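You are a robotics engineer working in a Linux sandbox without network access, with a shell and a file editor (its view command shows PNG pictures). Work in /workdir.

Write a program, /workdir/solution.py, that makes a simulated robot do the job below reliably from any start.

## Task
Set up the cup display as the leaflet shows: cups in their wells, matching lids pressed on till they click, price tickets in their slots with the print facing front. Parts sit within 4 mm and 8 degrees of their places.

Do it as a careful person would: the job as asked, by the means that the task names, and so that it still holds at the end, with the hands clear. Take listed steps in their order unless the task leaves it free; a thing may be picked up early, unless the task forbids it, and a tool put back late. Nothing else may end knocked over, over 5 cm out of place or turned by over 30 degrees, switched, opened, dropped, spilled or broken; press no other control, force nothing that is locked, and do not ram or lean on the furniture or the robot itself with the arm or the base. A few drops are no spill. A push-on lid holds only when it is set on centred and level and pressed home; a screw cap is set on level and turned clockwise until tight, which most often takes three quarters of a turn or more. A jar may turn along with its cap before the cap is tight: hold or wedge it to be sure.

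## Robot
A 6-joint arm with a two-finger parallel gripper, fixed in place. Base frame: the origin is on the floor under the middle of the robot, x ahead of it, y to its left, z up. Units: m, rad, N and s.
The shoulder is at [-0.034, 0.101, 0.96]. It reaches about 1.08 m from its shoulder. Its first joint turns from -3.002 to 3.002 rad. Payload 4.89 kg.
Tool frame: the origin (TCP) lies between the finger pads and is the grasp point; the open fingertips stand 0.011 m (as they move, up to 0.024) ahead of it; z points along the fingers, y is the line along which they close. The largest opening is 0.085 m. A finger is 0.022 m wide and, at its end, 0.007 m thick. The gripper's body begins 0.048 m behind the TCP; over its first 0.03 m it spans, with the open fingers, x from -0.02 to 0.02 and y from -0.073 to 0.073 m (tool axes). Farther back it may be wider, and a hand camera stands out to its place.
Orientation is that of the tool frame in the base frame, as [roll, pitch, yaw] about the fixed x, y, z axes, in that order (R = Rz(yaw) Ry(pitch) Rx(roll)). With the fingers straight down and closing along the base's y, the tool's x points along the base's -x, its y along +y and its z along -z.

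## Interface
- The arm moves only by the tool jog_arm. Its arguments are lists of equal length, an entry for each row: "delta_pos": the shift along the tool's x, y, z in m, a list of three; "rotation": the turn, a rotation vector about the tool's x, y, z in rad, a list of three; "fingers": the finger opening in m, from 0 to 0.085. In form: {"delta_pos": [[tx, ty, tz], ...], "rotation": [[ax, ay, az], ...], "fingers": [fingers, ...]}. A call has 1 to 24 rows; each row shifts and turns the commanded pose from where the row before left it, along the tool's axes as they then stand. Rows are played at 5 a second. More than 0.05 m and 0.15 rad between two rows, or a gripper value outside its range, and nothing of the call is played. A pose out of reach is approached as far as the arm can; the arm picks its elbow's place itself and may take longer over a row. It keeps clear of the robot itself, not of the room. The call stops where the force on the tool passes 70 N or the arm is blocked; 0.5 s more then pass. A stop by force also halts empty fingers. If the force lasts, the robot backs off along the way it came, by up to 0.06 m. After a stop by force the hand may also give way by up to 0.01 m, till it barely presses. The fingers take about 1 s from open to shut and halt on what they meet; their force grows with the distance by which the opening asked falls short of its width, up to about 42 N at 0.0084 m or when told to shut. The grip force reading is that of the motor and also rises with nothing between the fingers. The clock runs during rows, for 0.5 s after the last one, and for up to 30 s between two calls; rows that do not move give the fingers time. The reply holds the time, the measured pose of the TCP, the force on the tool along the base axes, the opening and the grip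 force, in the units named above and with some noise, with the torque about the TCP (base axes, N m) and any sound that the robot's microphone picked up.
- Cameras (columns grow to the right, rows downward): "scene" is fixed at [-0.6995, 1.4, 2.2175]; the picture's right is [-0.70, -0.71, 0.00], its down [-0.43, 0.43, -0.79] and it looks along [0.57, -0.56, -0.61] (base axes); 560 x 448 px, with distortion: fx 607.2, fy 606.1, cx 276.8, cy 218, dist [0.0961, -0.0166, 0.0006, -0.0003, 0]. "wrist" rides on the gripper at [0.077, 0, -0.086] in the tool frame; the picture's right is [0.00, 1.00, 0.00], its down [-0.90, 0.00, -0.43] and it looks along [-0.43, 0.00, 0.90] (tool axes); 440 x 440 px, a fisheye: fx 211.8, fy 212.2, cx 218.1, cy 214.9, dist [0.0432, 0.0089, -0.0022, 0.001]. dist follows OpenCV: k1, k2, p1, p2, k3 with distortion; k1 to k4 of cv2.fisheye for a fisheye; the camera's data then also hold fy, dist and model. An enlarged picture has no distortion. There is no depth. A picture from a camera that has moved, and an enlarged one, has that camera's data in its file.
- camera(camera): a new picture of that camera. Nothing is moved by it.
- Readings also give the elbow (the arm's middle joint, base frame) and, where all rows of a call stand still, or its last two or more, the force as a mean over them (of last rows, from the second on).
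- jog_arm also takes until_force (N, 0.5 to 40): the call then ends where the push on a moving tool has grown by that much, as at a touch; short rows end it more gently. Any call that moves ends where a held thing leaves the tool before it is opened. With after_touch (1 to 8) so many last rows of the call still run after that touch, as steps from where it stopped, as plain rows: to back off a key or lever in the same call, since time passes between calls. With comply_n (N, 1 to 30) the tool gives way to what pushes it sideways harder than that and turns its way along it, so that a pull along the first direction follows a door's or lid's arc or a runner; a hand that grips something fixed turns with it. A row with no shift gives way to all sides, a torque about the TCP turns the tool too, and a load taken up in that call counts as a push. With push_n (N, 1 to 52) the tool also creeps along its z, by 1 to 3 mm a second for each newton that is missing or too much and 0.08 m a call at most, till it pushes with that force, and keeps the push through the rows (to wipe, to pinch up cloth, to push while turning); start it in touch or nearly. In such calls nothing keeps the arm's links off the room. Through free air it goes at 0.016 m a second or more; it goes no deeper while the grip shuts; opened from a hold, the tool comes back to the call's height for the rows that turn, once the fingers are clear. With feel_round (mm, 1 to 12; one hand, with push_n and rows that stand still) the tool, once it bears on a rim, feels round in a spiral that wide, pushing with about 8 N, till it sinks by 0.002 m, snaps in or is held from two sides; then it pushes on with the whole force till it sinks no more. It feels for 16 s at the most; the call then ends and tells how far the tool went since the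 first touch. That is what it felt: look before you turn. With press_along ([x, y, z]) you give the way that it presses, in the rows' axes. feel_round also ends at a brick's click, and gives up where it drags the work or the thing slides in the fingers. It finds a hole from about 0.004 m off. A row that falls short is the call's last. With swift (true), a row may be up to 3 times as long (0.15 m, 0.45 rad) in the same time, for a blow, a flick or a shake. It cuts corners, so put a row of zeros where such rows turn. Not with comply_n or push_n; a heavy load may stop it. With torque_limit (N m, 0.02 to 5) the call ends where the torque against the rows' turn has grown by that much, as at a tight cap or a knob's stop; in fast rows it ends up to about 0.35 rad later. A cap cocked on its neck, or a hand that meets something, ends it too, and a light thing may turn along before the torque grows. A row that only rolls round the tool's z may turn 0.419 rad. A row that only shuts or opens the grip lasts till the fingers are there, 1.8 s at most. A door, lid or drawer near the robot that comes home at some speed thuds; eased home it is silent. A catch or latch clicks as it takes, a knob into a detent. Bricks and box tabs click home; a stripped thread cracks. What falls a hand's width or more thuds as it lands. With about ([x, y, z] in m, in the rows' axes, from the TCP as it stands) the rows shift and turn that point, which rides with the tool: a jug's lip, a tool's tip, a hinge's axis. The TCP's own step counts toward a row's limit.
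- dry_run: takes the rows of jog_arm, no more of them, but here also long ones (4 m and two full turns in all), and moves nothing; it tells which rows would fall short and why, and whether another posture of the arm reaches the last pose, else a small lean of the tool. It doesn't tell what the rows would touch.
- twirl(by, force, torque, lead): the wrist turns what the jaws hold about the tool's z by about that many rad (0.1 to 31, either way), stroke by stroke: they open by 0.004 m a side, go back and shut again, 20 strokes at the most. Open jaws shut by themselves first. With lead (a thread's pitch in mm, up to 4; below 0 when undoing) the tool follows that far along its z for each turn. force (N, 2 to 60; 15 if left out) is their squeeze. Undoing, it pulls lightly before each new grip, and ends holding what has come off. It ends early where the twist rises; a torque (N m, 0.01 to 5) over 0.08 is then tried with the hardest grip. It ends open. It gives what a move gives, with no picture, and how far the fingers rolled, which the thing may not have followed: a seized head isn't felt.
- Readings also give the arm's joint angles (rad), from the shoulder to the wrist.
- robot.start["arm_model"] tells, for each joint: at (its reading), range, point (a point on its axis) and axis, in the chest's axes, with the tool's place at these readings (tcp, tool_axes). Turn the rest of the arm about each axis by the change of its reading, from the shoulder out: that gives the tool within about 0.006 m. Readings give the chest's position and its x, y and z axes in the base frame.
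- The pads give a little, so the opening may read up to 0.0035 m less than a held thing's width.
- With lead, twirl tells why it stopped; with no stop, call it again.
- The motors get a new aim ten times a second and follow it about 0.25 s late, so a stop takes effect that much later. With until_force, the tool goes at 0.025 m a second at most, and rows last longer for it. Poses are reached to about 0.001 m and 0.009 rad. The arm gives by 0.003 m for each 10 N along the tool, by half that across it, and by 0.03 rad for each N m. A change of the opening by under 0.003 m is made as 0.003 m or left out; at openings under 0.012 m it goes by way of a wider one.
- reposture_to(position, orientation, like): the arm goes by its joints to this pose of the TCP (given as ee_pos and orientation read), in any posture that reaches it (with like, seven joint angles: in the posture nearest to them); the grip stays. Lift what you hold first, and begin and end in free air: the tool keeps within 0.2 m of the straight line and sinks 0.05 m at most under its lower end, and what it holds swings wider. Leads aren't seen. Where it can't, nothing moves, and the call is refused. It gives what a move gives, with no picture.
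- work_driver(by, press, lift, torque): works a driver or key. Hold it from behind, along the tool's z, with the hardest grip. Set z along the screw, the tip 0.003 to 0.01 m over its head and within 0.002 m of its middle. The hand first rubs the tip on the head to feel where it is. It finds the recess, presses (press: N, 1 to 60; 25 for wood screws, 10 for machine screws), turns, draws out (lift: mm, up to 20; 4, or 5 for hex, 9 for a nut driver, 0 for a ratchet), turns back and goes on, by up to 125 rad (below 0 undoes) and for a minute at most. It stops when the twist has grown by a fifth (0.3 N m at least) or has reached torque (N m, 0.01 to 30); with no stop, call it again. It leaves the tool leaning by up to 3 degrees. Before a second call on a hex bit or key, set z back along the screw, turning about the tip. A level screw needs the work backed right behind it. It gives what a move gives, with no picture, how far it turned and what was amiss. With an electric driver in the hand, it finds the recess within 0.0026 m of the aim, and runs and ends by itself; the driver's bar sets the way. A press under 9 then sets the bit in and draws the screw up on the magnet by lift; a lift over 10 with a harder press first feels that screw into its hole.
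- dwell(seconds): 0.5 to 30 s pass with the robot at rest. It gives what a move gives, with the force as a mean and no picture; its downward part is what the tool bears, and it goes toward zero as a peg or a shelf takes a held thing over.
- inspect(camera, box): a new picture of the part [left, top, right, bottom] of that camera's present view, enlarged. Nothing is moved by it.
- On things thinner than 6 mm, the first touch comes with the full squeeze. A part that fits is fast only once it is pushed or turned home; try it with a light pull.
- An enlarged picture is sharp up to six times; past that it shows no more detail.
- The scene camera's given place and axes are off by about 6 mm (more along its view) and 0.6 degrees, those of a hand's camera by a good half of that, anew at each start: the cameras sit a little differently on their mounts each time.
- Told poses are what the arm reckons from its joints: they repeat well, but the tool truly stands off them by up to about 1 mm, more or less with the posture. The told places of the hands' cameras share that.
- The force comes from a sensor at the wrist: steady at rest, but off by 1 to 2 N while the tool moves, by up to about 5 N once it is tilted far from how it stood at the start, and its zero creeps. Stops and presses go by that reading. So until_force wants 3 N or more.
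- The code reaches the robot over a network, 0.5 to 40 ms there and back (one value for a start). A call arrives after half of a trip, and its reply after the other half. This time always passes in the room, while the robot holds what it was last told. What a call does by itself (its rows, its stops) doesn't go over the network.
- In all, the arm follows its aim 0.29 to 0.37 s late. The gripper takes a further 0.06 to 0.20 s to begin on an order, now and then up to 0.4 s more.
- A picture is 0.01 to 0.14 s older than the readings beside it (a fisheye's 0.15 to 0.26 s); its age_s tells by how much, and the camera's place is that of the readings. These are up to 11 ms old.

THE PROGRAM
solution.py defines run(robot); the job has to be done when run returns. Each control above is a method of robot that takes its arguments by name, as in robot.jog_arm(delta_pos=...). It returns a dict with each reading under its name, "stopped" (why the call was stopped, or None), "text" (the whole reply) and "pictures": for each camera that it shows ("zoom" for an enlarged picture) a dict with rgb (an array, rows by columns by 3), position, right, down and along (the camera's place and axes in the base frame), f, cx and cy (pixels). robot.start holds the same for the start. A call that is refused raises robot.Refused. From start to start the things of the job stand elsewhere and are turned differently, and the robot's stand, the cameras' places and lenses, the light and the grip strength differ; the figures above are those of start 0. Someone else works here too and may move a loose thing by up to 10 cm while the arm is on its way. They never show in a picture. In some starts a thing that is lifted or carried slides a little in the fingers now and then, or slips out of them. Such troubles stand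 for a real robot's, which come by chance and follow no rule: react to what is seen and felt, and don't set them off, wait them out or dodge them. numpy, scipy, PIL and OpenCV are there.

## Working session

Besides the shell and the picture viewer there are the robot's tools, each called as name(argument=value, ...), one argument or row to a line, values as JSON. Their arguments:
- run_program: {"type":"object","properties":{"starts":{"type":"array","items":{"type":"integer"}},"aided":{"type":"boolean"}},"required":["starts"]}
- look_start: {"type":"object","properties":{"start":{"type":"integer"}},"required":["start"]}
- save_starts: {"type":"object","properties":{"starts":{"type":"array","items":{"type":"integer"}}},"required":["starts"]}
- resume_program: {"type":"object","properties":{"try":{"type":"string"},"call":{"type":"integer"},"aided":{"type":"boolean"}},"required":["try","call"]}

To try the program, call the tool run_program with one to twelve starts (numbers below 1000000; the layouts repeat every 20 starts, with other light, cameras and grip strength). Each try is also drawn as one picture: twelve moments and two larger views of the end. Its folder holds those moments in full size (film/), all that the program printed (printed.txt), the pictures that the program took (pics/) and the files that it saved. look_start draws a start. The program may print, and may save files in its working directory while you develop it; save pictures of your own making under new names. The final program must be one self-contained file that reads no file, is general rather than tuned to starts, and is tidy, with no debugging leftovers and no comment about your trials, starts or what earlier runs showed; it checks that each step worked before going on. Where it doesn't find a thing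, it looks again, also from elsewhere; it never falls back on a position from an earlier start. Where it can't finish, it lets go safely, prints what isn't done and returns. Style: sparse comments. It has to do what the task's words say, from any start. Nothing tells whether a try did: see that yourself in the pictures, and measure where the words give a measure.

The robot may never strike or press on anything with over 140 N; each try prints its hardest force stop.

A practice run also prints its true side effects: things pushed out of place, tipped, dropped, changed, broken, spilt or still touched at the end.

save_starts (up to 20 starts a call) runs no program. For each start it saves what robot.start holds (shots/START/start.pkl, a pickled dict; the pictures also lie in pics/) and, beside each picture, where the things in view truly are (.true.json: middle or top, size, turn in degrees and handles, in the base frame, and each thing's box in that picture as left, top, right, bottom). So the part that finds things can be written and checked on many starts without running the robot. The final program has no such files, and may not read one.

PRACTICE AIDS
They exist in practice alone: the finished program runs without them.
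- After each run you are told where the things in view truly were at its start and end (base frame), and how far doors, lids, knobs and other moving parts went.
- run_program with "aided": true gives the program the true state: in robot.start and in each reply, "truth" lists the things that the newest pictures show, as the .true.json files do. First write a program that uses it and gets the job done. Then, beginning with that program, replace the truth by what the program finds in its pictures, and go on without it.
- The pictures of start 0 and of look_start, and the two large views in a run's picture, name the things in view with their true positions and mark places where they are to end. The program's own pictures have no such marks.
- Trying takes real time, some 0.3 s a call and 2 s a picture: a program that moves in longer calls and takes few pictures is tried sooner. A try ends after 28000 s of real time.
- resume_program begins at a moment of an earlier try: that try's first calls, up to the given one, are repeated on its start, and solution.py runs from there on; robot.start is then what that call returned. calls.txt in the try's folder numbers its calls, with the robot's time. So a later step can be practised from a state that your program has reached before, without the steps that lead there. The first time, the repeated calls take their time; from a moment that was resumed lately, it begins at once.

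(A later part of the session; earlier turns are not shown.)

```bash
cd /workdir && cat src/b_vision.py
```

```text
class View:
    """A picture with its camera. The mount is the correction of the camera's told pose."""

    def __init__(self, picture, mount=np.zeros(6), hand=None, opening=WIDE_OPEN, wood_hue=37.0):
        self.picture, self.hand, self.opening, self.wood_hue = picture, hand, opening, wood_hue
        self.rgb = np.asarray(picture["rgb"])[..., :3].astype(np.float32)
        self.size = np.array(self.rgb.shape[1::-1])
        self.focal = np.array([picture["f"], picture.get("fy", picture["f"])])
        self.centre = np.array([picture["cx"], picture["cy"]]) - 0.5
        axes = Rotation.from_matrix(np.stack([picture[k] for k in ("right", "down", "along")], 1)).as_matrix()
        self.told = Pose(np.array(picture["position"], float), axes)
        self.remount(mount)
        self._labels = self._hand_mask = None

    def remount(self, mount):
        self.camera = self.told @ Pose(mount[:3], turn(mount[3:]))

    def project(self, points):
        return self.project_local((np.asarray(points) - self.camera.p) @ self.camera.R)

    def project_local(self, q):
        k = self.picture.get("dist")
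        if self.picture.get("model") == "fisheye":
            angle = np.arctan2(np.linalg.norm(q[..., :2], axis=-1), q[..., 2])[..., None]
            xy = unit(q[..., :2]) * angle * (1 + sum(c * angle ** (2 * i + 2) for i, c in enumerate(k)))
        else:
            xy = q[..., :2] / np.maximum(q[..., 2:], 1e-3)
            if k is not None:
                r2 = (xy ** 2).sum(-1, keepdims=True)
                xy = xy * (1 + k[0] * r2 + k[1] * r2 ** 2)
        return xy * self.focal + self.centre

    def ray(self, pixels):
        xy = (np.asarray(pixels) - self.centre) / self.focal
        return np.concatenate([xy, np.ones(xy.shape[:-1] + (1,))], -1) @ self.camera.R.T

    def on_level(self, pixels, z):
        ray = self.ray(pixels)
        return self.camera.p + ray * (z - self.camera.p[2]) / np.minimum(ray[..., 2:], -1e-3)

    def scale(self, point):
        """Pixels per metre at this point."""
        return self.focal[0] / max((point - self.camera.p) @ self.camera.R[:, 2], 0.02)

    def inside(self, pixels, border=2):
        return ((pixels >= border) & (pixels <= self.size - 1 - border)).all(-1)

    def sample(self, image, pixels):
        if not len(pixels):
            return np.zeros(pixels.shape[:-1] + image.shape[2:], image.dtype)
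        grid = np.clip(pixels, -1e4, 1e4).astype(np.float32)
        grid = grid[:, None] if grid.ndim == 2 else grid
        values = cv2.remap(image, grid, None, cv2.INTER_LINEAR, borderMode=cv2.BORDER_REPLICATE)
        return values.reshape(pixels.shape[:-1] + image.shape[2:])

    def silhouette(self, *solids, grow=0):
        mask = np.zeros(self.rgb.shape[:2], np.uint8)
        for points in solids:
            pixels = np.clip(self.project(points), -2e4, 2e4)
            cv2.fillConvexPoly(mask, cv2.convexHull(np.round(pixels * 8).astype(np.int32)), 1, shift=3)
        return cv2.dilate(mask, np.ones((2 * grow + 1,) * 2, np.uint8)) if grow else mask

    @property
    def hand_mask(self):
        if self._hand_mask is None:
            pieces = [] if self.hand is None else [self.hand(piece) for piece in hand_pieces(self.opening)]
            self._hand_mask = self.silhouette(*pieces, grow=int(self.focal[0] * 0.005) + 1)
        return self._hand_mask

    @property
    def labels(self):
        """For each pixel the index of its colour, or -1 for wood, white, grey and black."""
        if self._labels is None:
            hue, saturation, value = cv2.split(cv2.cvtColor(cv2.GaussianBlur(self.rgb, (0, 0), 0.8) / 255,
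                                                            cv2.COLOR_RGB2HSV))
            saturation = saturation * value / (value + 0.01)

            def distance(shade, low, high):
                angle = np.radians(hue - shade)
                along = saturation * np.cos(angle)
                return np.hypot(saturation * np.sin(angle), along - np.clip(along, low, high))

            cast = (self.wood_hue - 37) * np.array([1, 0, 0, 0.5, 0, 0])
            distances = [distance(self.wood_hue, -0.05, 0.56)]
            distances += [distance(h + c, low, 1) for h, c, low in zip(HUES, cast, LEAST_SATURATION)]
            self._labels = np.where(value > 0.07, np.argmin(distances, 0) - 1, -1)
        return self._labels

    def blobs(self, index, least_area):
        """The patches of one colour, with their holes filled."""
        mask = cv2.morphologyEx((self.labels == index).astype(np.uint8), cv2.MORPH_CLOSE, np.ones((3, 3), np.uint8))
        contours = cv2.findContours(mask, cv2.RETR_EXTERNAL, cv2.CHAIN_APPROX_NONE)[0]
        filled = (cv2.drawContours(np.zeros_like(mask), [c], 0, 1, -1) for c in contours if len(c) > 12)
        return [blob for blob in filled if blob.sum() >= least_area]

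    def region(self, index):
        return sum(self.blobs(index, 12), np.zeros(self.rgb.shape[:2], np.uint8))

    def edges(self, pixels, normals, reach, channel=None):
        """Offset along each normal, and strength, of the best edge: any change of colour, or a rise in one channel."""
        steps = np.arange(-reach - 2, reach + 2.01, 0.5)
        line = pixels[:, None] + steps[:, None] * normals[:, None]
        across = normals[:, None, ::-1] * [1, -1]
        profile = sum(self.sample(self.rgb, line + k * across) for k in (-1.5, 0, 1.5)) / 3
        slope = 2 * gaussian_filter1d(profile, 1.6, axis=1, order=1)[:, 3:-3]
        if channel is None:
            slope = np.linalg.norm(slope - 0.6 * slope.mean(2, keepdims=True), axis=2)
        else:
            slope = slope[..., channel]
        middle = slope[:, 1:-1]
        peaks = np.where((middle >= slope[:, :-2]) & (middle > slope[:, 2:]), middle, 0)
        steps, rows = steps[4:-4], np.arange(len(pixels))
        best = (peaks / (1 + (steps / reach) ** 2)).argmax(1)
        a, b, c = (slope[rows, best + i] for i in range(3))
        return steps[best] + 0.25 * np.clip((a - c) / np.minimum(a - 2 * b + c, -1e-6), -1, 1), peaks[rows, best]


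def outline(view, part, pose, hidden=None, count=160):
    """Visible points of a part's outline, in its own frame, with their pixels and outward normals."""
    points = part.shape(pose)
    sunk = points[:, 2] <= part.floor
    pixels = view.project(points)
    order = cv2.convexHull(pixels.astype(np.float32), returnPoints=False)[:, 0]
    start, end = order, np.roll(order, -1)
    sides = pixels[end] - pixels[start]
    lengths = np.linalg.norm(sides, axis=1) + 1e-9
    travelled = (np.arange(count) + 0.5) / count * lengths.sum()
    side = np.minimum(np.searchsorted(np.cumsum(lengths), travelled), len(order) - 1)
    share = 1 - (np.cumsum(lengths)[side] - travelled) / lengths[side]
    world = points[start[side]] + share[:, None] * (points[end[side]] - points[start[side]])
    normals = unit(sides[side][:, ::-1] * [1, -1])
    at = view.project(world)
    normals *= np.sign(((at - pixels.mean(0)) * normals).sum(1, keepdims=True))
    seen = view.inside(at, 4) & ~(sunk[start[side]] & sunk[end[side]])
    seen &= view.sample(view.hand_mask if hidden is None else hidden, at) == 0
    return pose.inverse(world[seen]), at[seen], normals[seen]


def box_edges(view, part, pose, hidden=None):
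    """Like outline, for all of a ticket's edges that face the camera."""
    half, eye = TICKET / 2, pose.inverse(view.camera.p)
    points, directions = [], []
    for axis in range(3):
        u, v = (axis + 1) % 3, (axis + 2) % 3
        for a, b in ((-1, -1), (-1, 1), (1, -1), (1, 1)):
            if a * eye[u] > half[u] + 0.004 * (u == 0) or b * eye[v] > half[v] + 0.004 * (v == 0):
                line = np.zeros((12, 3))
                line[:, u], line[:, v] = a * half[u], b * half[v]
                line[:, axis] = np.linspace(-1, 1, 12) * half[axis] * (0.9 if axis else 0.4)
                points.append(line)
                directions.append(np.tile(np.eye(3)[axis], (12, 1)))
    local, directions = np.vstack(points), np.vstack(directions)
    world = pose(local)
    at = view.project(world)
    normals = unit(view.project(pose(local + 1e-4 * directions)) - at)[:, ::-1] * [1, -1]
    seen = view.inside(at, 4) & (world[:, 2] > part.floor)
    seen &= view.sample(view.hand_mask if hidden is None else hidden, at) == 0
    return local[seen], at[seen], normals[seen]


def mouth(view, part, pose, hidden=None):
    """The near inner edge of a cup's rim, bright against the dark inside; normals point out of the opening."""
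    local = ring(part.radius - RIM_WIDTH, part.height / 2 - 0.3 * RIM_TUBE)
    eye = unit(pose.inverse(view.camera.p))
    local = local[(unit(local[:, :2]) @ unit(eye[:2]) > 0.45) & (eye[2] > 0.5)]
    at = view.project(pose(local))
    along = unit(view.project(pose(local + 1e-3 * np.cross(UP, local))) - at)
    normals = along[:, ::-1] * [1, -1]
    normals *= np.sign(((at - view.project(pose(UP * part.height / 2))) * normals).sum(1, keepdims=True))
    seen = view.inside(at, 4) & (view.sample(view.hand_mask if hidden is None else hidden, at) == 0)
    return local[seen], at[seen], normals[seen]


@dataclass
class Fit:
    pose: Pose
    support: float
    shown: float


def fit_outline(part, pose, views, spread, axes=np.eye(3), prior=None, hidden=None, reaches=(6, 4, 2.5, 2, 2)):
    """Lays a part's outline on the edges in the views. Spread: how far it may shift and turn about the axes."""
    prior = prior or pose
    hidden = hidden or [None] * len(views)
    basis = np.kron(np.eye(2), axes.T) / np.array(spread)[:, None]
    support = shown = 0.0
    for reach in reaches:
        rows, offsets, total = [], [], 0
        for view, mask in zip(views, hidden):
            features = [((box_edges if part.kind == "ticket" else outline)(view, part, pose, mask), None)]
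            if part.kind == "cup":
                features.append((mouth(view, part, pose, mask), int(np.argmax(colour_of(part)))))
            for (local, at, normals), channel in features:
                if not len(at):
                    continue
                offset, strength = view.edges(at, normals, reach, channel)
                world = pose(local)
                gradient = np.stack([((view.project(world + 1e-5 * e) - at) * normals).sum(1) for e in np.eye(3)], 1) / 1e-5
                found = strength > 1.8
                rows.append(np.hstack([gradient, np.cross(world - pose.p, gradient)])[found])
                offsets.append(offset[found])
                total += len(at)
        if total < 20 or sum(map(len, offsets)) < 8:
            return Fit(pose, 0.0, 0.0)
        rows, offsets, twist = np.vstack(rows), np.concatenate(offsets), np.zeros(6)
        for width in np.geomspace(reach, reach / 4, 6):
            weights = 0.5 / (1 + ((offsets - rows @ twist) / width) ** 2) ** 2
            twist = np.linalg.solve((rows.T * weights) @ rows + basis.T @ basis,
                                    (rows.T * weights) @ offsets + basis.T @ basis @ pose.twist_to(prior))
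        pose = pose.nudged(twist)
        support, shown = (abs(offsets - rows @ twist) < 1).sum() / total, total / 160 / len(views)
    return Fit(pose, support, shown)


def colour_of(part):
    return cv2.cvtColor(np.float32([[[HUES[part.index], 1, 1]]]), cv2.COLOR_HSV2RGB)[0, 0]


DIRECTIONS = ring(1, 0, 32)[:, :2]


def extent(pixels):
    """How far a set of pixels reaches in each direction."""
    return (pixels @ DIRECTIONS.T).max(-2)


def blob_extent(blob):
    return extent(cv2.convexHull(cv2.findNonZero(blob))[:, 0].astype(float)) + 0.3


def misfit(view, part, poses, reach):
    """For each pose, how badly the part's silhouette matches a blob's extent."""
    points = np.stack([part.shape(pose)[::1 if part.kind == "ticket" else 2] for pose in poses])
    excess = (reach - extent(view.project(points))) / view.scale(poses[0].p) * 1000
    return np.log1p(abs(excess) * np.where(excess > 0, 1.0, 0.5)).mean(1)


def centred_on(view, part, pose, reach):
    """The pose shifted at its height until its silhouette lies on a blob's extent."""
    for width in (1.0, 0.01, 0.003, 0.002):
        excess = reach - extent(view.project(part.shape(pose)))
        weights = 1 / (1 + (np.minimum(excess, 0) / (width * view.scale(pose.p))) ** 2)
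        shift = np.linalg.lstsq(DIRECTIONS * weights[:, None], excess * weights, rcond=None)[0]
        pose = Pose(view.on_level(view.project(pose.p) + shift, pose.p[2]), pose.R)
    return pose


def blob_middle(blob):
    return np.array(cv2.minEnclosingCircle(cv2.findNonZero(blob))[0])


def triangulate(views, pixels):
    """The point nearest to the rays through these pixels, and by how much they miss it."""
    rays = [unit(view.ray(pixel)) for view, pixel in zip(views, pixels)]
    across = np.vstack([np.eye(3) - np.outer(ray, ray) for ray in rays])
    eyes = np.concatenate([a @ view.camera.p for a, view in zip(np.split(across, len(views)), views)])
    point = np.linalg.lstsq(across, eyes, rcond=None)[0]
    return point, np.linalg.norm(across @ point - eyes)


def likely_poses(part, views, blobs, middle, count=6):
    """Distinct poses near the middle in which the part would cast these blobs, whichever way it lies."""
    turns = Rotation.random(4000 if part.kind == "ticket" else 1200, random_state=0).as_matrix()
    local = part.points[::1 if part.kind == "ticket" else 3]
    reaches = [blob_extent(blob) for blob in blobs]
    slopes = [DIRECTIONS @ (view.project(middle + 1e-3 * np.eye(3)) - view.project(middle)).T * 1e3 for view in views]
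    slope = np.vstack([s / view.scale(middle) for s, view in zip(slopes, views)])
    places = np.tile(middle, (len(turns), 1))
    for width in (1.0, 0.004, 0.002, 0.002):
        points = np.maximum(local @ turns.transpose(0, 2, 1) + places[:, None], [-np.inf, -np.inf, part.floor])
        excess = np.hstack([(reach - extent(view.project(points))) / view.scale(middle)
                            for view, reach in zip(views, reaches)])
        weighted = slope.T * (1 / (1 + (np.minimum(excess, 0) / width) ** 2))[:, None]
        places = places + np.linalg.solve(weighted @ slope, weighted @ excess[..., None])[..., 0]
    costs = np.log1p(abs(excess) * np.where(excess > 0, 1000, 500)).mean(1)
    poses = []
    for i in np.argsort(costs)[:150]:
        likeness = [abs(np.diag(pose.R.T @ turns[i])).min() if part.kind == "ticket" else pose.R[:, 2] @ turns[i][:, 2]
                    for pose in poses]
        if len(poses) < count and max(likeness, default=0) < 0.97:
            poses.append(Pose(places[i], turns[i]))
    return poses


def coloured(view, part, pose):
    """Whether the picture has the part's colour where the part would be."""
    shape = (view.silhouette(part.shape(pose)) & ~view.hand_mask) > 0
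    return shape.sum() > 30 and view.region(part.index)[shape].mean() > 0.3


def read_print(part, pose, views):
    """Of a ticket's four like poses the one that fits its print, whose label is on its upper half."""
    poses = [pose @ Pose(np.zeros(3), np.diag(signs)) for signs in ((1, 1, 1), (1, -1, -1), (-1, -1, 1), (-1, 1, -1))]
    label = corners([-TICKET[0] / 2], np.linspace(-0.016, 0.016, 15), np.linspace(0.002, 0.007, 4))

    def score(pose):
        shares = [(view.sample((view.labels != part.index).astype(np.uint8), view.project(pose(label))) > 0).mean()
                  for view in views if unit(pose.inverse(view.camera.p))[0] < -0.2]
        return (min(shares) if shares else 0.65) + 0.02 * pose.R[2, 2]

    return max(poses, key=score)


def ticket_shift(view, pose):
    """How far a ticket that is seen edge-on in the fingers stands along its length from this pose."""
    eye = pose.inverse(view.camera.p)
    end = np.sign(eye[1]) * TICKET[1] / 2
    heights = np.arange(0.002, -0.045, -0.0002)
    strips = view.sample(view.rgb, view.project(pose(corners((-0.003, -0.0004, 0, 0.0004, 0.003), [end], heights))))
    tint = np.log(gaussian_filter1d(strips.reshape(5, -1, 3), 1.5, axis=1) + 15)
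    tint -= tint.mean(2, keepdims=True)
    tint = tint[1:4].mean(0) - np.median(tint[[0, 4]], axis=(0, 1))
    own = np.median(tint[:40], axis=0)
    beyond = np.flatnonzero(tint @ own < 0.45 * own @ own)
    if np.linalg.norm(own) < 0.08 or not len(beyond) or beyond[0] < 20:
        return None
    return eye[1] + (end - eye[1]) * (eye[2] + TICKET[2] / 2) / (eye[2] - heights[beyond[0]]) - end


def row_y(index):
    return (2.5 - index) * PITCH


def stand_edges(eye, wells):
    """Points on the stand's clear edges for a camera at eye, with normals toward their whiter side (stand frame)."""
    groups = [(ring(WELL_RADIUS[i], UPPER_TIER, 36) + [0, row_y(i), 0], ring(1, 0, 36)) for i in wells]
    along = np.linspace(-0.97, 0.97, 70) * HALF_LENGTH
    if eye[0] > FRONT + 0.002:
        groups.append((corners([FRONT], along, [LOWER_TIER]), [1, 0, 0]))
    if eye[0] < BACK - 0.002:
        groups.append((corners([BACK], along, [UPPER_TIER]), [-1, 0, 0]))
    for side in (-1, 1):
        if side * eye[1] < HALF_LENGTH - 0.002:
            groups.append((corners(np.linspace(-0.03, 0.03, 12), [side * HALF_LENGTH], [UPPER_TIER]), [0, -side, 0]))
            groups.append((corners(np.linspace(-0.08, -0.05, 8), [side * HALF_LENGTH], [LOWER_TIER]), [0, -side, 0]))
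        ends = [row_y(i) + side * SLOT_HALF_LENGTH for i in range(6)]
        groups.append((corners([SLOT_X - 0.0004, SLOT_X + 0.0004], ends, [LOWER_TIER]), [0, side, 0]))
    return (np.vstack([points for points, _ in groups]),
            np.vstack([np.broadcast_to(normals, points.shape) for points, normals in groups]))


def match_stand(view, stand, reach, wells, hidden=None):
    """The stand's edge points in view, where the picture has their edges, the normals, and which were found."""
    local, outward = stand_edges(stand.inverse(view.camera.p), wells)
    at = view.project(stand(local))
    normals = unit(view.project(stand(local + 1e-4 * np.cross(UP, outward))) - at)[:, ::-1] * [1, -1]
    normals *= np.sign(((view.project(stand(local + 1e-4 * outward)) - at) * normals).sum(1, keepdims=True))
    seen = view.inside(at, 6) & (view.sample(view.hand_mask if hidden is None else hidden, at) == 0)
    if not seen.any():
        return local[seen], at[seen], normals[seen], np.zeros(0, bool)
    offset, strength = view.edges(at[seen], normals[seen], reach, channel=2)
    return local[seen], at[seen] + offset[:, None] * normals[seen], normals[seen], strength > 2


def fit_stand(views, stand, mount, reaches, calibrate=False, wells=range(6), hidden=None):
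    """The stand's pose, the camera's mount and the share of the stand's edges that the views bear out."""
    spread = np.r_[0.05, 0.05, 0.02, 0.001, 0.001, 0.2, [0.003] * 3, [0.006] * 3]
    hidden = hidden or [None] * len(views)
    x = np.zeros(12 if calibrate else 6)

    def errors(x):
        for view in views if calibrate else ():
            view.remount(mount + x[6:])
        pose = stand.nudged(x[:6])
        return np.concatenate([((view.project(pose(local[found])) - at[found]) * normals[found]).sum(1)
                               for view, (local, at, normals, found) in zip(views, matches)])

    for reach in reaches:
        matches = [match_stand(view, stand.nudged(x[:6]), reach, wells, mask) for view, mask in zip(views, hidden)]
        x = least_squares(lambda x: np.r_[errors(x), 0.3 * x / spread[:len(x)]], x, loss="cauchy", f_scale=reach / 4,
                          x_scale=spread[:len(x)], max_nfev=15).x
    support = (abs(errors(x)) < 0.8).sum() / max(sum(len(match[0]) for match in matches), 60)
    return stand.nudged(x[:6]), mount + x[6:] if calibrate else mount, support


def spot_stand(view, board, wells=range(6)):
    """Finds the stand as a white oblong in a wide picture; gives its pose, or None."""
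    cell = 0.002
    grid = np.stack(np.meshgrid(np.arange(0.1, 1.25, cell), np.arange(-0.85, 0.85, cell), [board + 0.026],
                                indexing="ij"), -1)[:, :, 0]
    pixels = view.project(grid)
    _, saturation, value = cv2.split(cv2.cvtColor(view.sample(view.rgb, pixels) / 255, cv2.COLOR_RGB2HSV))
    best, best_support = None, 0.4
    for limit in (0.17, 0.10, 0.24):
        white = ((saturation < limit) & (value > 0.35) & view.inside(pixels)).astype(np.uint8)
        white = cv2.morphologyEx(white, cv2.MORPH_OPEN, np.ones((3, 3), np.uint8))
        for contour in cv2.findContours(white, cv2.RETR_LIST, cv2.CHAIN_APPROX_SIMPLE)[0]:
            box = grid[0, 0, :2] + cv2.boxPoints(cv2.minAreaRect(contour))[:, ::-1] * cell
            short, long = sorted((box[1] - box[0], box[2] - box[1]), key=np.linalg.norm)
            if not (0.36 < np.linalg.norm(long) < 0.52 and 0.09 < np.linalg.norm(short) < 0.18):
                continue
            for back in (unit(short), -unit(short)):
                guess = upright([*(box.mean(0) - back * (FRONT + BACK) / 2), board], np.arctan2(back[1], back[0]))
                pose, _, support = fit_stand([view], guess, np.zeros(6), (6, 4, 2, 2), wells=wells)
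                if support > best_support:
                    best, best_support = pose, support
        if best_support > 0.7:
            break
    return best
```

```bash
cd /workdir && cat src/c_arm.py src/d_table.py
```

```text
def heading_of(R):
    """Splits the hand's axes into a yaw and what is left of the turn from pointing straight down."""
    x, y, z, w = Rotation.from_matrix(R @ FINGERS_DOWN).as_quat()
    yaw = wrap(2 * np.arctan2(z, w))
    return yaw, turn_vector(turn(-UP * yaw) @ R @ FINGERS_DOWN)


def between(a, b, share):
    """A pose on the way from a to b; the wrist never turns through its rear."""
    (yaw_a, lean_a), (yaw_b, lean_b) = heading_of(a.R), heading_of(b.R)
    axes = turn(UP * (yaw_a + share * (yaw_b - yaw_a))) @ turn(lean_a + share * (lean_b - lean_a)) @ FINGERS_DOWN
    return Pose(a.p + share * (b.p - a.p), axes)


class Arm:
    """Moves to absolute poses. Rows count from the commanded pose, which is estimated from the readings."""

    UNSURE = np.diag([0.002] * 3 + [0.005] * 3) ** 2
    SCATTER = np.diag([0.0003] * 3 + [0.0012] * 3) ** 2

    def __init__(self, robot):
        self.robot, self.reply = robot, robot.start
        self.aim, self.doubt = self.pose, self.UNSURE.copy()
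        self.fingers = WIDE_OPEN
        self.sounds = []
        model = robot.start["arm_model"]
        joints = np.array(model["point"]) + robot.start["chest position"]
        across, approach = np.array(model["axis"][1]), np.array(model["axis"][6])
        tcp = np.array(model["tcp"]) + robot.start["chest position"]

        def in_plane(v):
            return np.linalg.norm(v - (v @ across) * across)

        self.shoulder = joints[0]
        self.stretch = in_plane(joints[3] - joints[1]) + in_plane(joints[4] - joints[3])
        self.tool_length = (tcp - joints[5]) @ approach
        wrist = tcp - approach * self.tool_length
        self.wrist_link, self.sidestep = np.linalg.norm(wrist - joints[5]), (wrist - joints[0]) @ across

    @property
    def pose(self):
        return Pose(np.array(self.reply["ee_pos"]), Rotation.from_euler("xyz", self.reply["orientation"]).as_matrix())

    @property
    def opening(self):
        return self.reply["opening"]

    def reaches(self, pose):
        wrist = pose.p - pose.R[:, 2] * self.tool_length - self.shoulder
        radius = np.linalg.norm(wrist[:2])
        if radius < 0.25:
            return False
        bearing = np.arctan2(wrist[1], wrist[0]) - np.arcsin(self.sidestep / radius)
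        across = np.array([-np.sin(bearing), np.cos(bearing), 0])
        forearm_end = wrist - self.wrist_link * unit(np.cross(pose.R[:, 2], across)) - self.sidestep * across
        yaw = heading_of(pose.R)[0]
        return (np.linalg.norm(forearm_end) < self.stretch - 0.012 and abs(yaw - bearing) < 2.75 and abs(yaw) < 2.9
                and abs(pose.R[:, 2] @ across) < 0.92)

    def move(self, *goals, fingers=None, step=0.045, rest=0, free=True, **options):
        """Goes through the goals in straight lines. Gives the reason if the move was stopped."""
        self.fingers = self.fingers if fingers is None else float(np.clip(fingers, 0, WIDE_OPEN))
        path = [self.aim]
        for goal in goals:
            start = path[-1]
            (yaw_a, lean_a), (yaw_b, lean_b) = heading_of(start.R), heading_of(goal.R)
            angle = abs(yaw_b - yaw_a) + np.linalg.norm(lean_b - lean_a)
            count = int(np.ceil(max(np.linalg.norm(goal.p - start.p) / step, angle / 0.14) - 1e-6))
            path += [start] * (count > 0 and len(path) > 1) + [between(start, goal, (i + 1) / count) for i in range(count)]
        path += [path[-1]] * max(rest, 2 - len(path))
        for first in range(0, len(path) - 1, 24):
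            leg = path[first:first + 25]
            rows = [a.inverse @ b for a, b in zip(leg, leg[1:])]
            self.reply = self.robot.jog_arm(delta_pos=[row.p.tolist() for row in rows],
                                            rotation=[turn_vector(row.R).tolist() for row in rows],
                                            fingers=[self.fingers] * len(rows), **options)
            if self.reply.get("heard"):
                self.sounds.append(str(self.reply["heard"]))
            if self.reply["stopped"]:
                self._note_stop(leg, "until_force" in options)
                return self.reply["stopped"]
        self._note_arrival(path[-1], free)
        return None

    def _note_stop(self, leg, expected):
        way = leg[-1].p - leg[0].p
        if expected and np.linalg.norm(way) > 1e-4:
            way = unit(way)
            on_line = leg[0].p + way * ((self.pose.p - leg[0].p) @ way)
            if np.linalg.norm(on_line - self.pose.p) < 0.002 and np.allclose(leg[0].R, leg[-1].R, atol=0.003):
                self.aim = Pose(on_line, leg[-1].R)
                self.doubt[:3, :3] += np.outer(way, way) * 0.002 ** 2
                return
        self.aim, self.doubt = self.pose, self.UNSURE.copy()

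    def _note_arrival(self, goal, free):
        carry = np.eye(6)
        carry[:3, 3:] = np.cross(np.eye(3), goal.p - self.aim.p).T
        self.doubt = carry @ self.doubt @ carry.T + self.SCATTER * 0.01
        self.aim = goal
        if free:
            error = goal.twist_to(self.pose)
            if error @ np.linalg.solve(self.doubt + self.SCATTER, error) > 30:
                self.doubt += self.UNSURE
            gain = self.doubt @ np.linalg.inv(self.doubt + self.SCATTER)
            self.aim, self.doubt = goal.nudged(gain @ error), (np.eye(6) - gain) @ self.doubt

    def centre_over(self, goal, tolerance=0.0005):
        """Corrects the tool's place in free air until it stands over the goal."""
        for _ in range(2):
            error = (goal.p - self.pose.p) * [1, 1, 0]
            if np.linalg.norm(error) < tolerance or self.move(self.aim.shifted(0.8 * error), rest=1):
                break

    def feel(self, shift, force, step=0.002):
        """Moves until it meets this force; says whether it did."""
        return bool(self.move(self.aim.shifted(shift), step=step, until_force=force, free=False))

    def grip(self, opening, rows=3):
        self.move(fingers=opening, rest=rows, free=False)

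    def rise(self, height):
        self.move(self.aim.shifted(UP * height), step=0.012, rest=2)


@dataclass
class Block:
    """An obstacle: a rounded oblong standing on the board. A loose one may have been moved since it was seen."""
    pose: Pose
    half: tuple
    radius: float
    top: float
    loose: bool = False

    def distance(self, points):
        local = abs(self.pose.inverse(points)[..., :2]) - self.half
        return np.linalg.norm(np.maximum(local, 0), axis=-1) + np.minimum(local.max(-1), 0) - self.radius


@dataclass
class Grasp:
    hand: Pose
    in_hand: Pose
    width: float
    by_edges: bool
    cost: float
    goal: Pose = None
    final: bool = False

    @property
    def thin(self):
        return self.width == TICKET[0]

    @property
    def wide(self):
        """The opening on the way down to the part."""
        return self.width + (0.010 if self.by_edges else 0.012 if self.thin else 0.014)

    @property
    def slack(self):
        """The opening that lets the part go."""
        return self.width + (0.0045 if self.thin else 0.008 if self.by_edges else 0.012)

    @property
    def tight(self):
        """The opening asked while holding; a ticket's edges get only a light squeeze."""
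        return max(self.width - (0.0035 if self.by_edges else 0.008), 0)


class Table:
    """What is known of the things on the table, and where the hand has room among them."""

    def __init__(self, arm):
        self.arm = arm
        self.stand = None
        self.cups, self.lids, self.tickets = ([Part(kind, i) for i in range(6)] for kind in ("cup", "lid", "ticket"))
        self.parts = self.cups + self.lids + self.tickets
        self.clutter = []

    @property
    def board(self):
        return USUAL_BOARD_HEIGHT if self.stand is None else self.stand.p[2]

    @property
    def facing(self):
        """The heading that looks square at the stand from the robot's side."""
        return wrap(2 * self.stand.yaw) / 2

    @property
    def empty_wells(self):
        return [cup.index for cup in self.cups if not cup.placed]

    def place_of(self, part):
        if part.kind == "ticket":
            return self.stand @ upright([SLOT_X, row_y(part.index), LOWER_TIER - SLOT_DEPTH + part.height / 2])
        cup = self.cups[part.index]
        well = self.stand @ upright([0, row_y(part.index), UPPER_TIER - WELL_DEPTH + cup.height / 2])
        if part.kind == "cup":
            return well
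        rim = (cup.pose or well)(UP * cup.height / 2)
        return Pose(np.r_[rim[:2], well.p[2] + cup.height / 2 + LID_ABOVE_RIM - LID_HEIGHT / 2], self.stand.R)

    def fixtures(self):
        """The stand's two tiers, then the rack."""
        tiers = [Block(self.stand @ upright([(a + b) / 2, 0, 0]), ((b - a) / 2, HALF_LENGTH), 0, self.board + top)
                 for a, b, top in ((FRONT, STEP_X, LOWER_TIER), (STEP_X, BACK, UPPER_TIER))]
        return tiers + [Block(upright(ticket.home.p, ticket.home.yaw), (RACK_HALF_WIDTH, 0.042), 0, self.board + RACK_TOP)
                        for ticket in self.tickets if ticket.home]

    def level_at(self, point):
        return max([self.board] + [block.top for block in self.fixtures() if block.distance(point) < -0.003])

    def blocks(self, skip=None):
        if self.stand is None:
            return []
        leaflet = Block(upright(self.stand.p, self.facing) @ upright([0.3, 0, 0]), (0.15, 0.19), 0, self.board + 0.28)
        blocks = self.fixtures() + [leaflet] + self.clutter
        for part in self.parts:
            if part.pose is None or part is skip:
                continue
            points = part.pose(part.points)
            if part.kind != "ticket" and abs(part.pose.R[2, 2]) > 0.98:
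                blocks.append(Block(upright(part.pose.p), (0, 0), part.radius, points[:, 2].max(), not part.placed))
            else:
                centre, size, angle = cv2.minAreaRect(points[:, :2].astype(np.float32))
                blocks.append(Block(upright([*centre, 0], np.radians(angle)), np.array(size) / 2, 0, points[:, 2].max()))
        return blocks

    def room(self, hand, opening, blocks):
        """The least sideways room round the hand as it comes down to this pose; -1 where it cannot get there."""
        cloud = hand_cloud(round(opening * 1000))
        points = hand(cloud)
        if (points[:, 2] < self.board + np.where(cloud[:, 2] < -0.04, 0.008, -0.002)).any():
            return -1
        if not (self.arm.reaches(hand) and self.arm.reaches(hand.shifted(UP * 0.06))):
            return -1
        lowest = points[:, 2].min()
        return min([0.05] + [block.distance(points[points[:, 2] < block.top + 0.003]).min() for block in blocks
                             if block.top + 0.003 > lowest and block.distance(hand.p) < 0.3])

    def safe_height(self, start, goal, cloud, skip):
        """How high the TCP has to be for these points of the tool to pass over everything on the way."""
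        count = 2 + int(np.linalg.norm(goal.p - start.p) / 0.02 + abs(heading_of(goal.R)[0] - heading_of(start.R)[0]) / 0.2
                        + np.linalg.norm(turn_vector(start.R.T @ goal.R)) / 0.2)
        way = [between(start, goal, share) for share in np.linspace(0, 1, count)]
        points = np.vstack([pose(cloud) - UP * pose.p[2] for pose in way])
        heights = [self.board - points[:, 2].min()]
        for block in self.blocks(skip):
            near = block.distance(points) < (0.11 if block.loose else 0.02)
            heights.append(block.top - points[near, 2].min(initial=np.inf))
        return max(heights) + 0.013

    def holds(self, part, pose):
        """Where a part can be held: its frame, the closing line, width, point between the pads, depth and cost."""
        if part.kind != "ticket":
            axis = pose.R[:, 2]
            spots = [(part.height / 2, 0.017, 0), (part.height / 2, 0.011, 1)] if part.kind == "cup" else [(0, 0.0025, 0)]
            for across in ring(1, 0, 36) @ self.stand.R.T:
                if abs(across @ axis) < 0.1:
                    across = unit(across - (across @ axis) * axis)
                    frame = Pose(pose.p, np.stack([across, np.cross(axis, across), axis], 1))
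                    yield from ((frame, across, 2 * part.radius, pose(UP * z), depth, cost) for z, depth, cost in spots)
            return
        for sign in (1, -1):
            if pose.R[2, 2] > 0.8:
                for depth, cost in ((0.012, 0), (0.008, 0.4)):
                    yield pose, sign * pose.R[:, 0], TICKET[0], pose(UP * part.height / 2), depth, cost
            for line, along in ((1, 2), (2, 1)):
                for offset in (-0.01, 0, 0.01) if abs(pose.R[2, line]) < 0.4 else ():
                    yield pose, sign * pose.R[:, line], TICKET[line], pose.p + offset * pose.R[:, along], 0.008, 4 + 20 * abs(offset)

    def grasps(self, part, pose):
        bottom = max(pose(part.points)[:, 2].min(), part.floor)
        for frame, across, width, point, depth, cost in self.holds(part, pose):
            by_edges = part.kind == "ticket" and width > TICKET[0]
            down = unit(across * across[2] - UP)
            for lean in LEANS:
                x, z = np.array([[np.cos(lean), np.sin(lean)], [-np.sin(lean), np.cos(lean)]]) @ [np.cross(across, down), down]
                spare = point[2] - bottom - (0 if by_edges else 0.002) - PAD_HALF_WIDTH * abs(x[2]) - width / 2 * abs(across[2])
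                if by_edges and spare < 0:
                    corner = point - UP * (point[2] - bottom - width / 2 * abs(across[2]))
                    tip = corner + x * PAD_HALF_WIDTH * np.sign(x[2]) * (abs(lean) > 0.05)
                elif spare > -0.002:
                    tip = point + z * min(depth, spare / -z[2])
                else:
                    continue
                hand = Pose(tip - z * tip_reach(width), np.stack([x, across, z], 1))
                yield Grasp(hand, hand.inverse @ frame, width, by_edges, cost)

    def best_grasp(self, part, goals, heading, least_room):
        """The grasp and goal with room round the hand at both ends that need the least turning and leaning."""
        def effort(hand, wanted):
            yaw, lean = np.arctan2(-hand.R[0, 1], hand.R[1, 1]), np.arccos(np.clip(-hand.R[2, 2], -1, 1))
            return 0.3 * abs(wrap(yaw - wanted)) + 0.3 * (abs(yaw) > 1.8) + 2 * lean * (1 + lean)

        def strain(hand, opening, blocks, least):
            room = self.room(hand, opening, blocks)
            return 150 * max(0.01 - room, 0) + 1000 * max(0.002 - room, 0) if room > least else np.inf

        blocks = self.blocks(part)
        bottom = part.pose(part.points)[:, 2].min()
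        beside = [block for block in blocks if block.top > bottom + 0.002]
        usual = self.facing - np.pi / 2
        grasps = [replace(grasp, cost=grasp.cost + effort(grasp.hand, usual if heading is None else heading))
                  for grasp in self.grasps(part, part.pose)]
        best, best_cost = None, np.inf
        for grasp in sorted(grasps, key=lambda grasp: grasp.cost):
            if grasp.cost >= best_cost:
                break
            cost = grasp.cost + strain(grasp.hand, grasp.wide, beside, least_room)
            for goal in goals:
                hand = goal @ grasp.in_hand.inverse
                total = cost + effort(hand, usual)
                if total < best_cost:
                    total += strain(hand, grasp.slack, blocks, -0.001)
                    if total < best_cost:
                        best, best_cost = replace(grasp, goal=goal), total
        return best

    def free_spots(self, part):
        """Places on the board that cups or lids have left, the roomiest and nearest first."""
        blocks = self.blocks(part)
        spots = [np.r_[other.home.p[:2], self.board] for other in self.cups + self.lids if other.home]
        rooms = [min(block.distance(spot) for block in blocks) for spot in spots]
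        scores = [min(room, 0.07) - 0.1 * np.linalg.norm(spot[:2]) for room, spot in zip(rooms, spots)]
        return [spots[i] for i in np.argsort(scores)[::-1] if rooms[i] > part.radius + 0.008][:3]

    def stages(self, part):
        """Where a part may be brought next, best first: its place, or a free spot to lie more handily."""
        place = self.place_of(part)
        if part.kind != "ticket":
            yield True, [place, place @ upright(np.zeros(3), np.pi)]
        elif part.pose.R[2, 0] < 0.5:
            yield True, [place]
        blocks = self.blocks(part)
        print_up, toppling, print_down = (turn([0, angle, 0]) for angle in (np.pi / 2, 0.2, -np.pi / 2))
        ways = {"cup": [[np.eye(3)], [turn([0, 1.46, 0])]], "lid": [[np.eye(3)]],
                "ticket": [[print_up], [toppling, toppling @ turn([np.pi, 0, 0])], [print_down]]}[part.kind]
        for attitudes in ways:
            goals = [part.resting(spot, turn(UP * yaw) @ axes) for spot in self.free_spots(part)
                     for yaw in np.arange(8) * np.pi / 4 for axes in attitudes]
            yield False, [goal for goal in goals if abs(goal.R[2, 2]) > 0.5 or self.can_raise(goal, blocks)]

    def can_raise(self, pose, blocks):
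        """Whether a hand that leans far over has room to take a lying part from the side of its top."""
        axes = hand_axes(np.arctan2(pose.R[1, 2], pose.R[0, 2]), -1.0)
        return self.room(Pose(pose.p - axes[:, 2] * 0.035, axes), 0.06, blocks) > 0.015

    def plan(self, part, heading, least_room):
        for final, goals in self.stages(part):
            grasp = self.best_grasp(part, goals, heading, least_room) if goals else None
            if grasp:
                return replace(grasp, final=final)
        raise Trouble("the hand has no room to take it")
```

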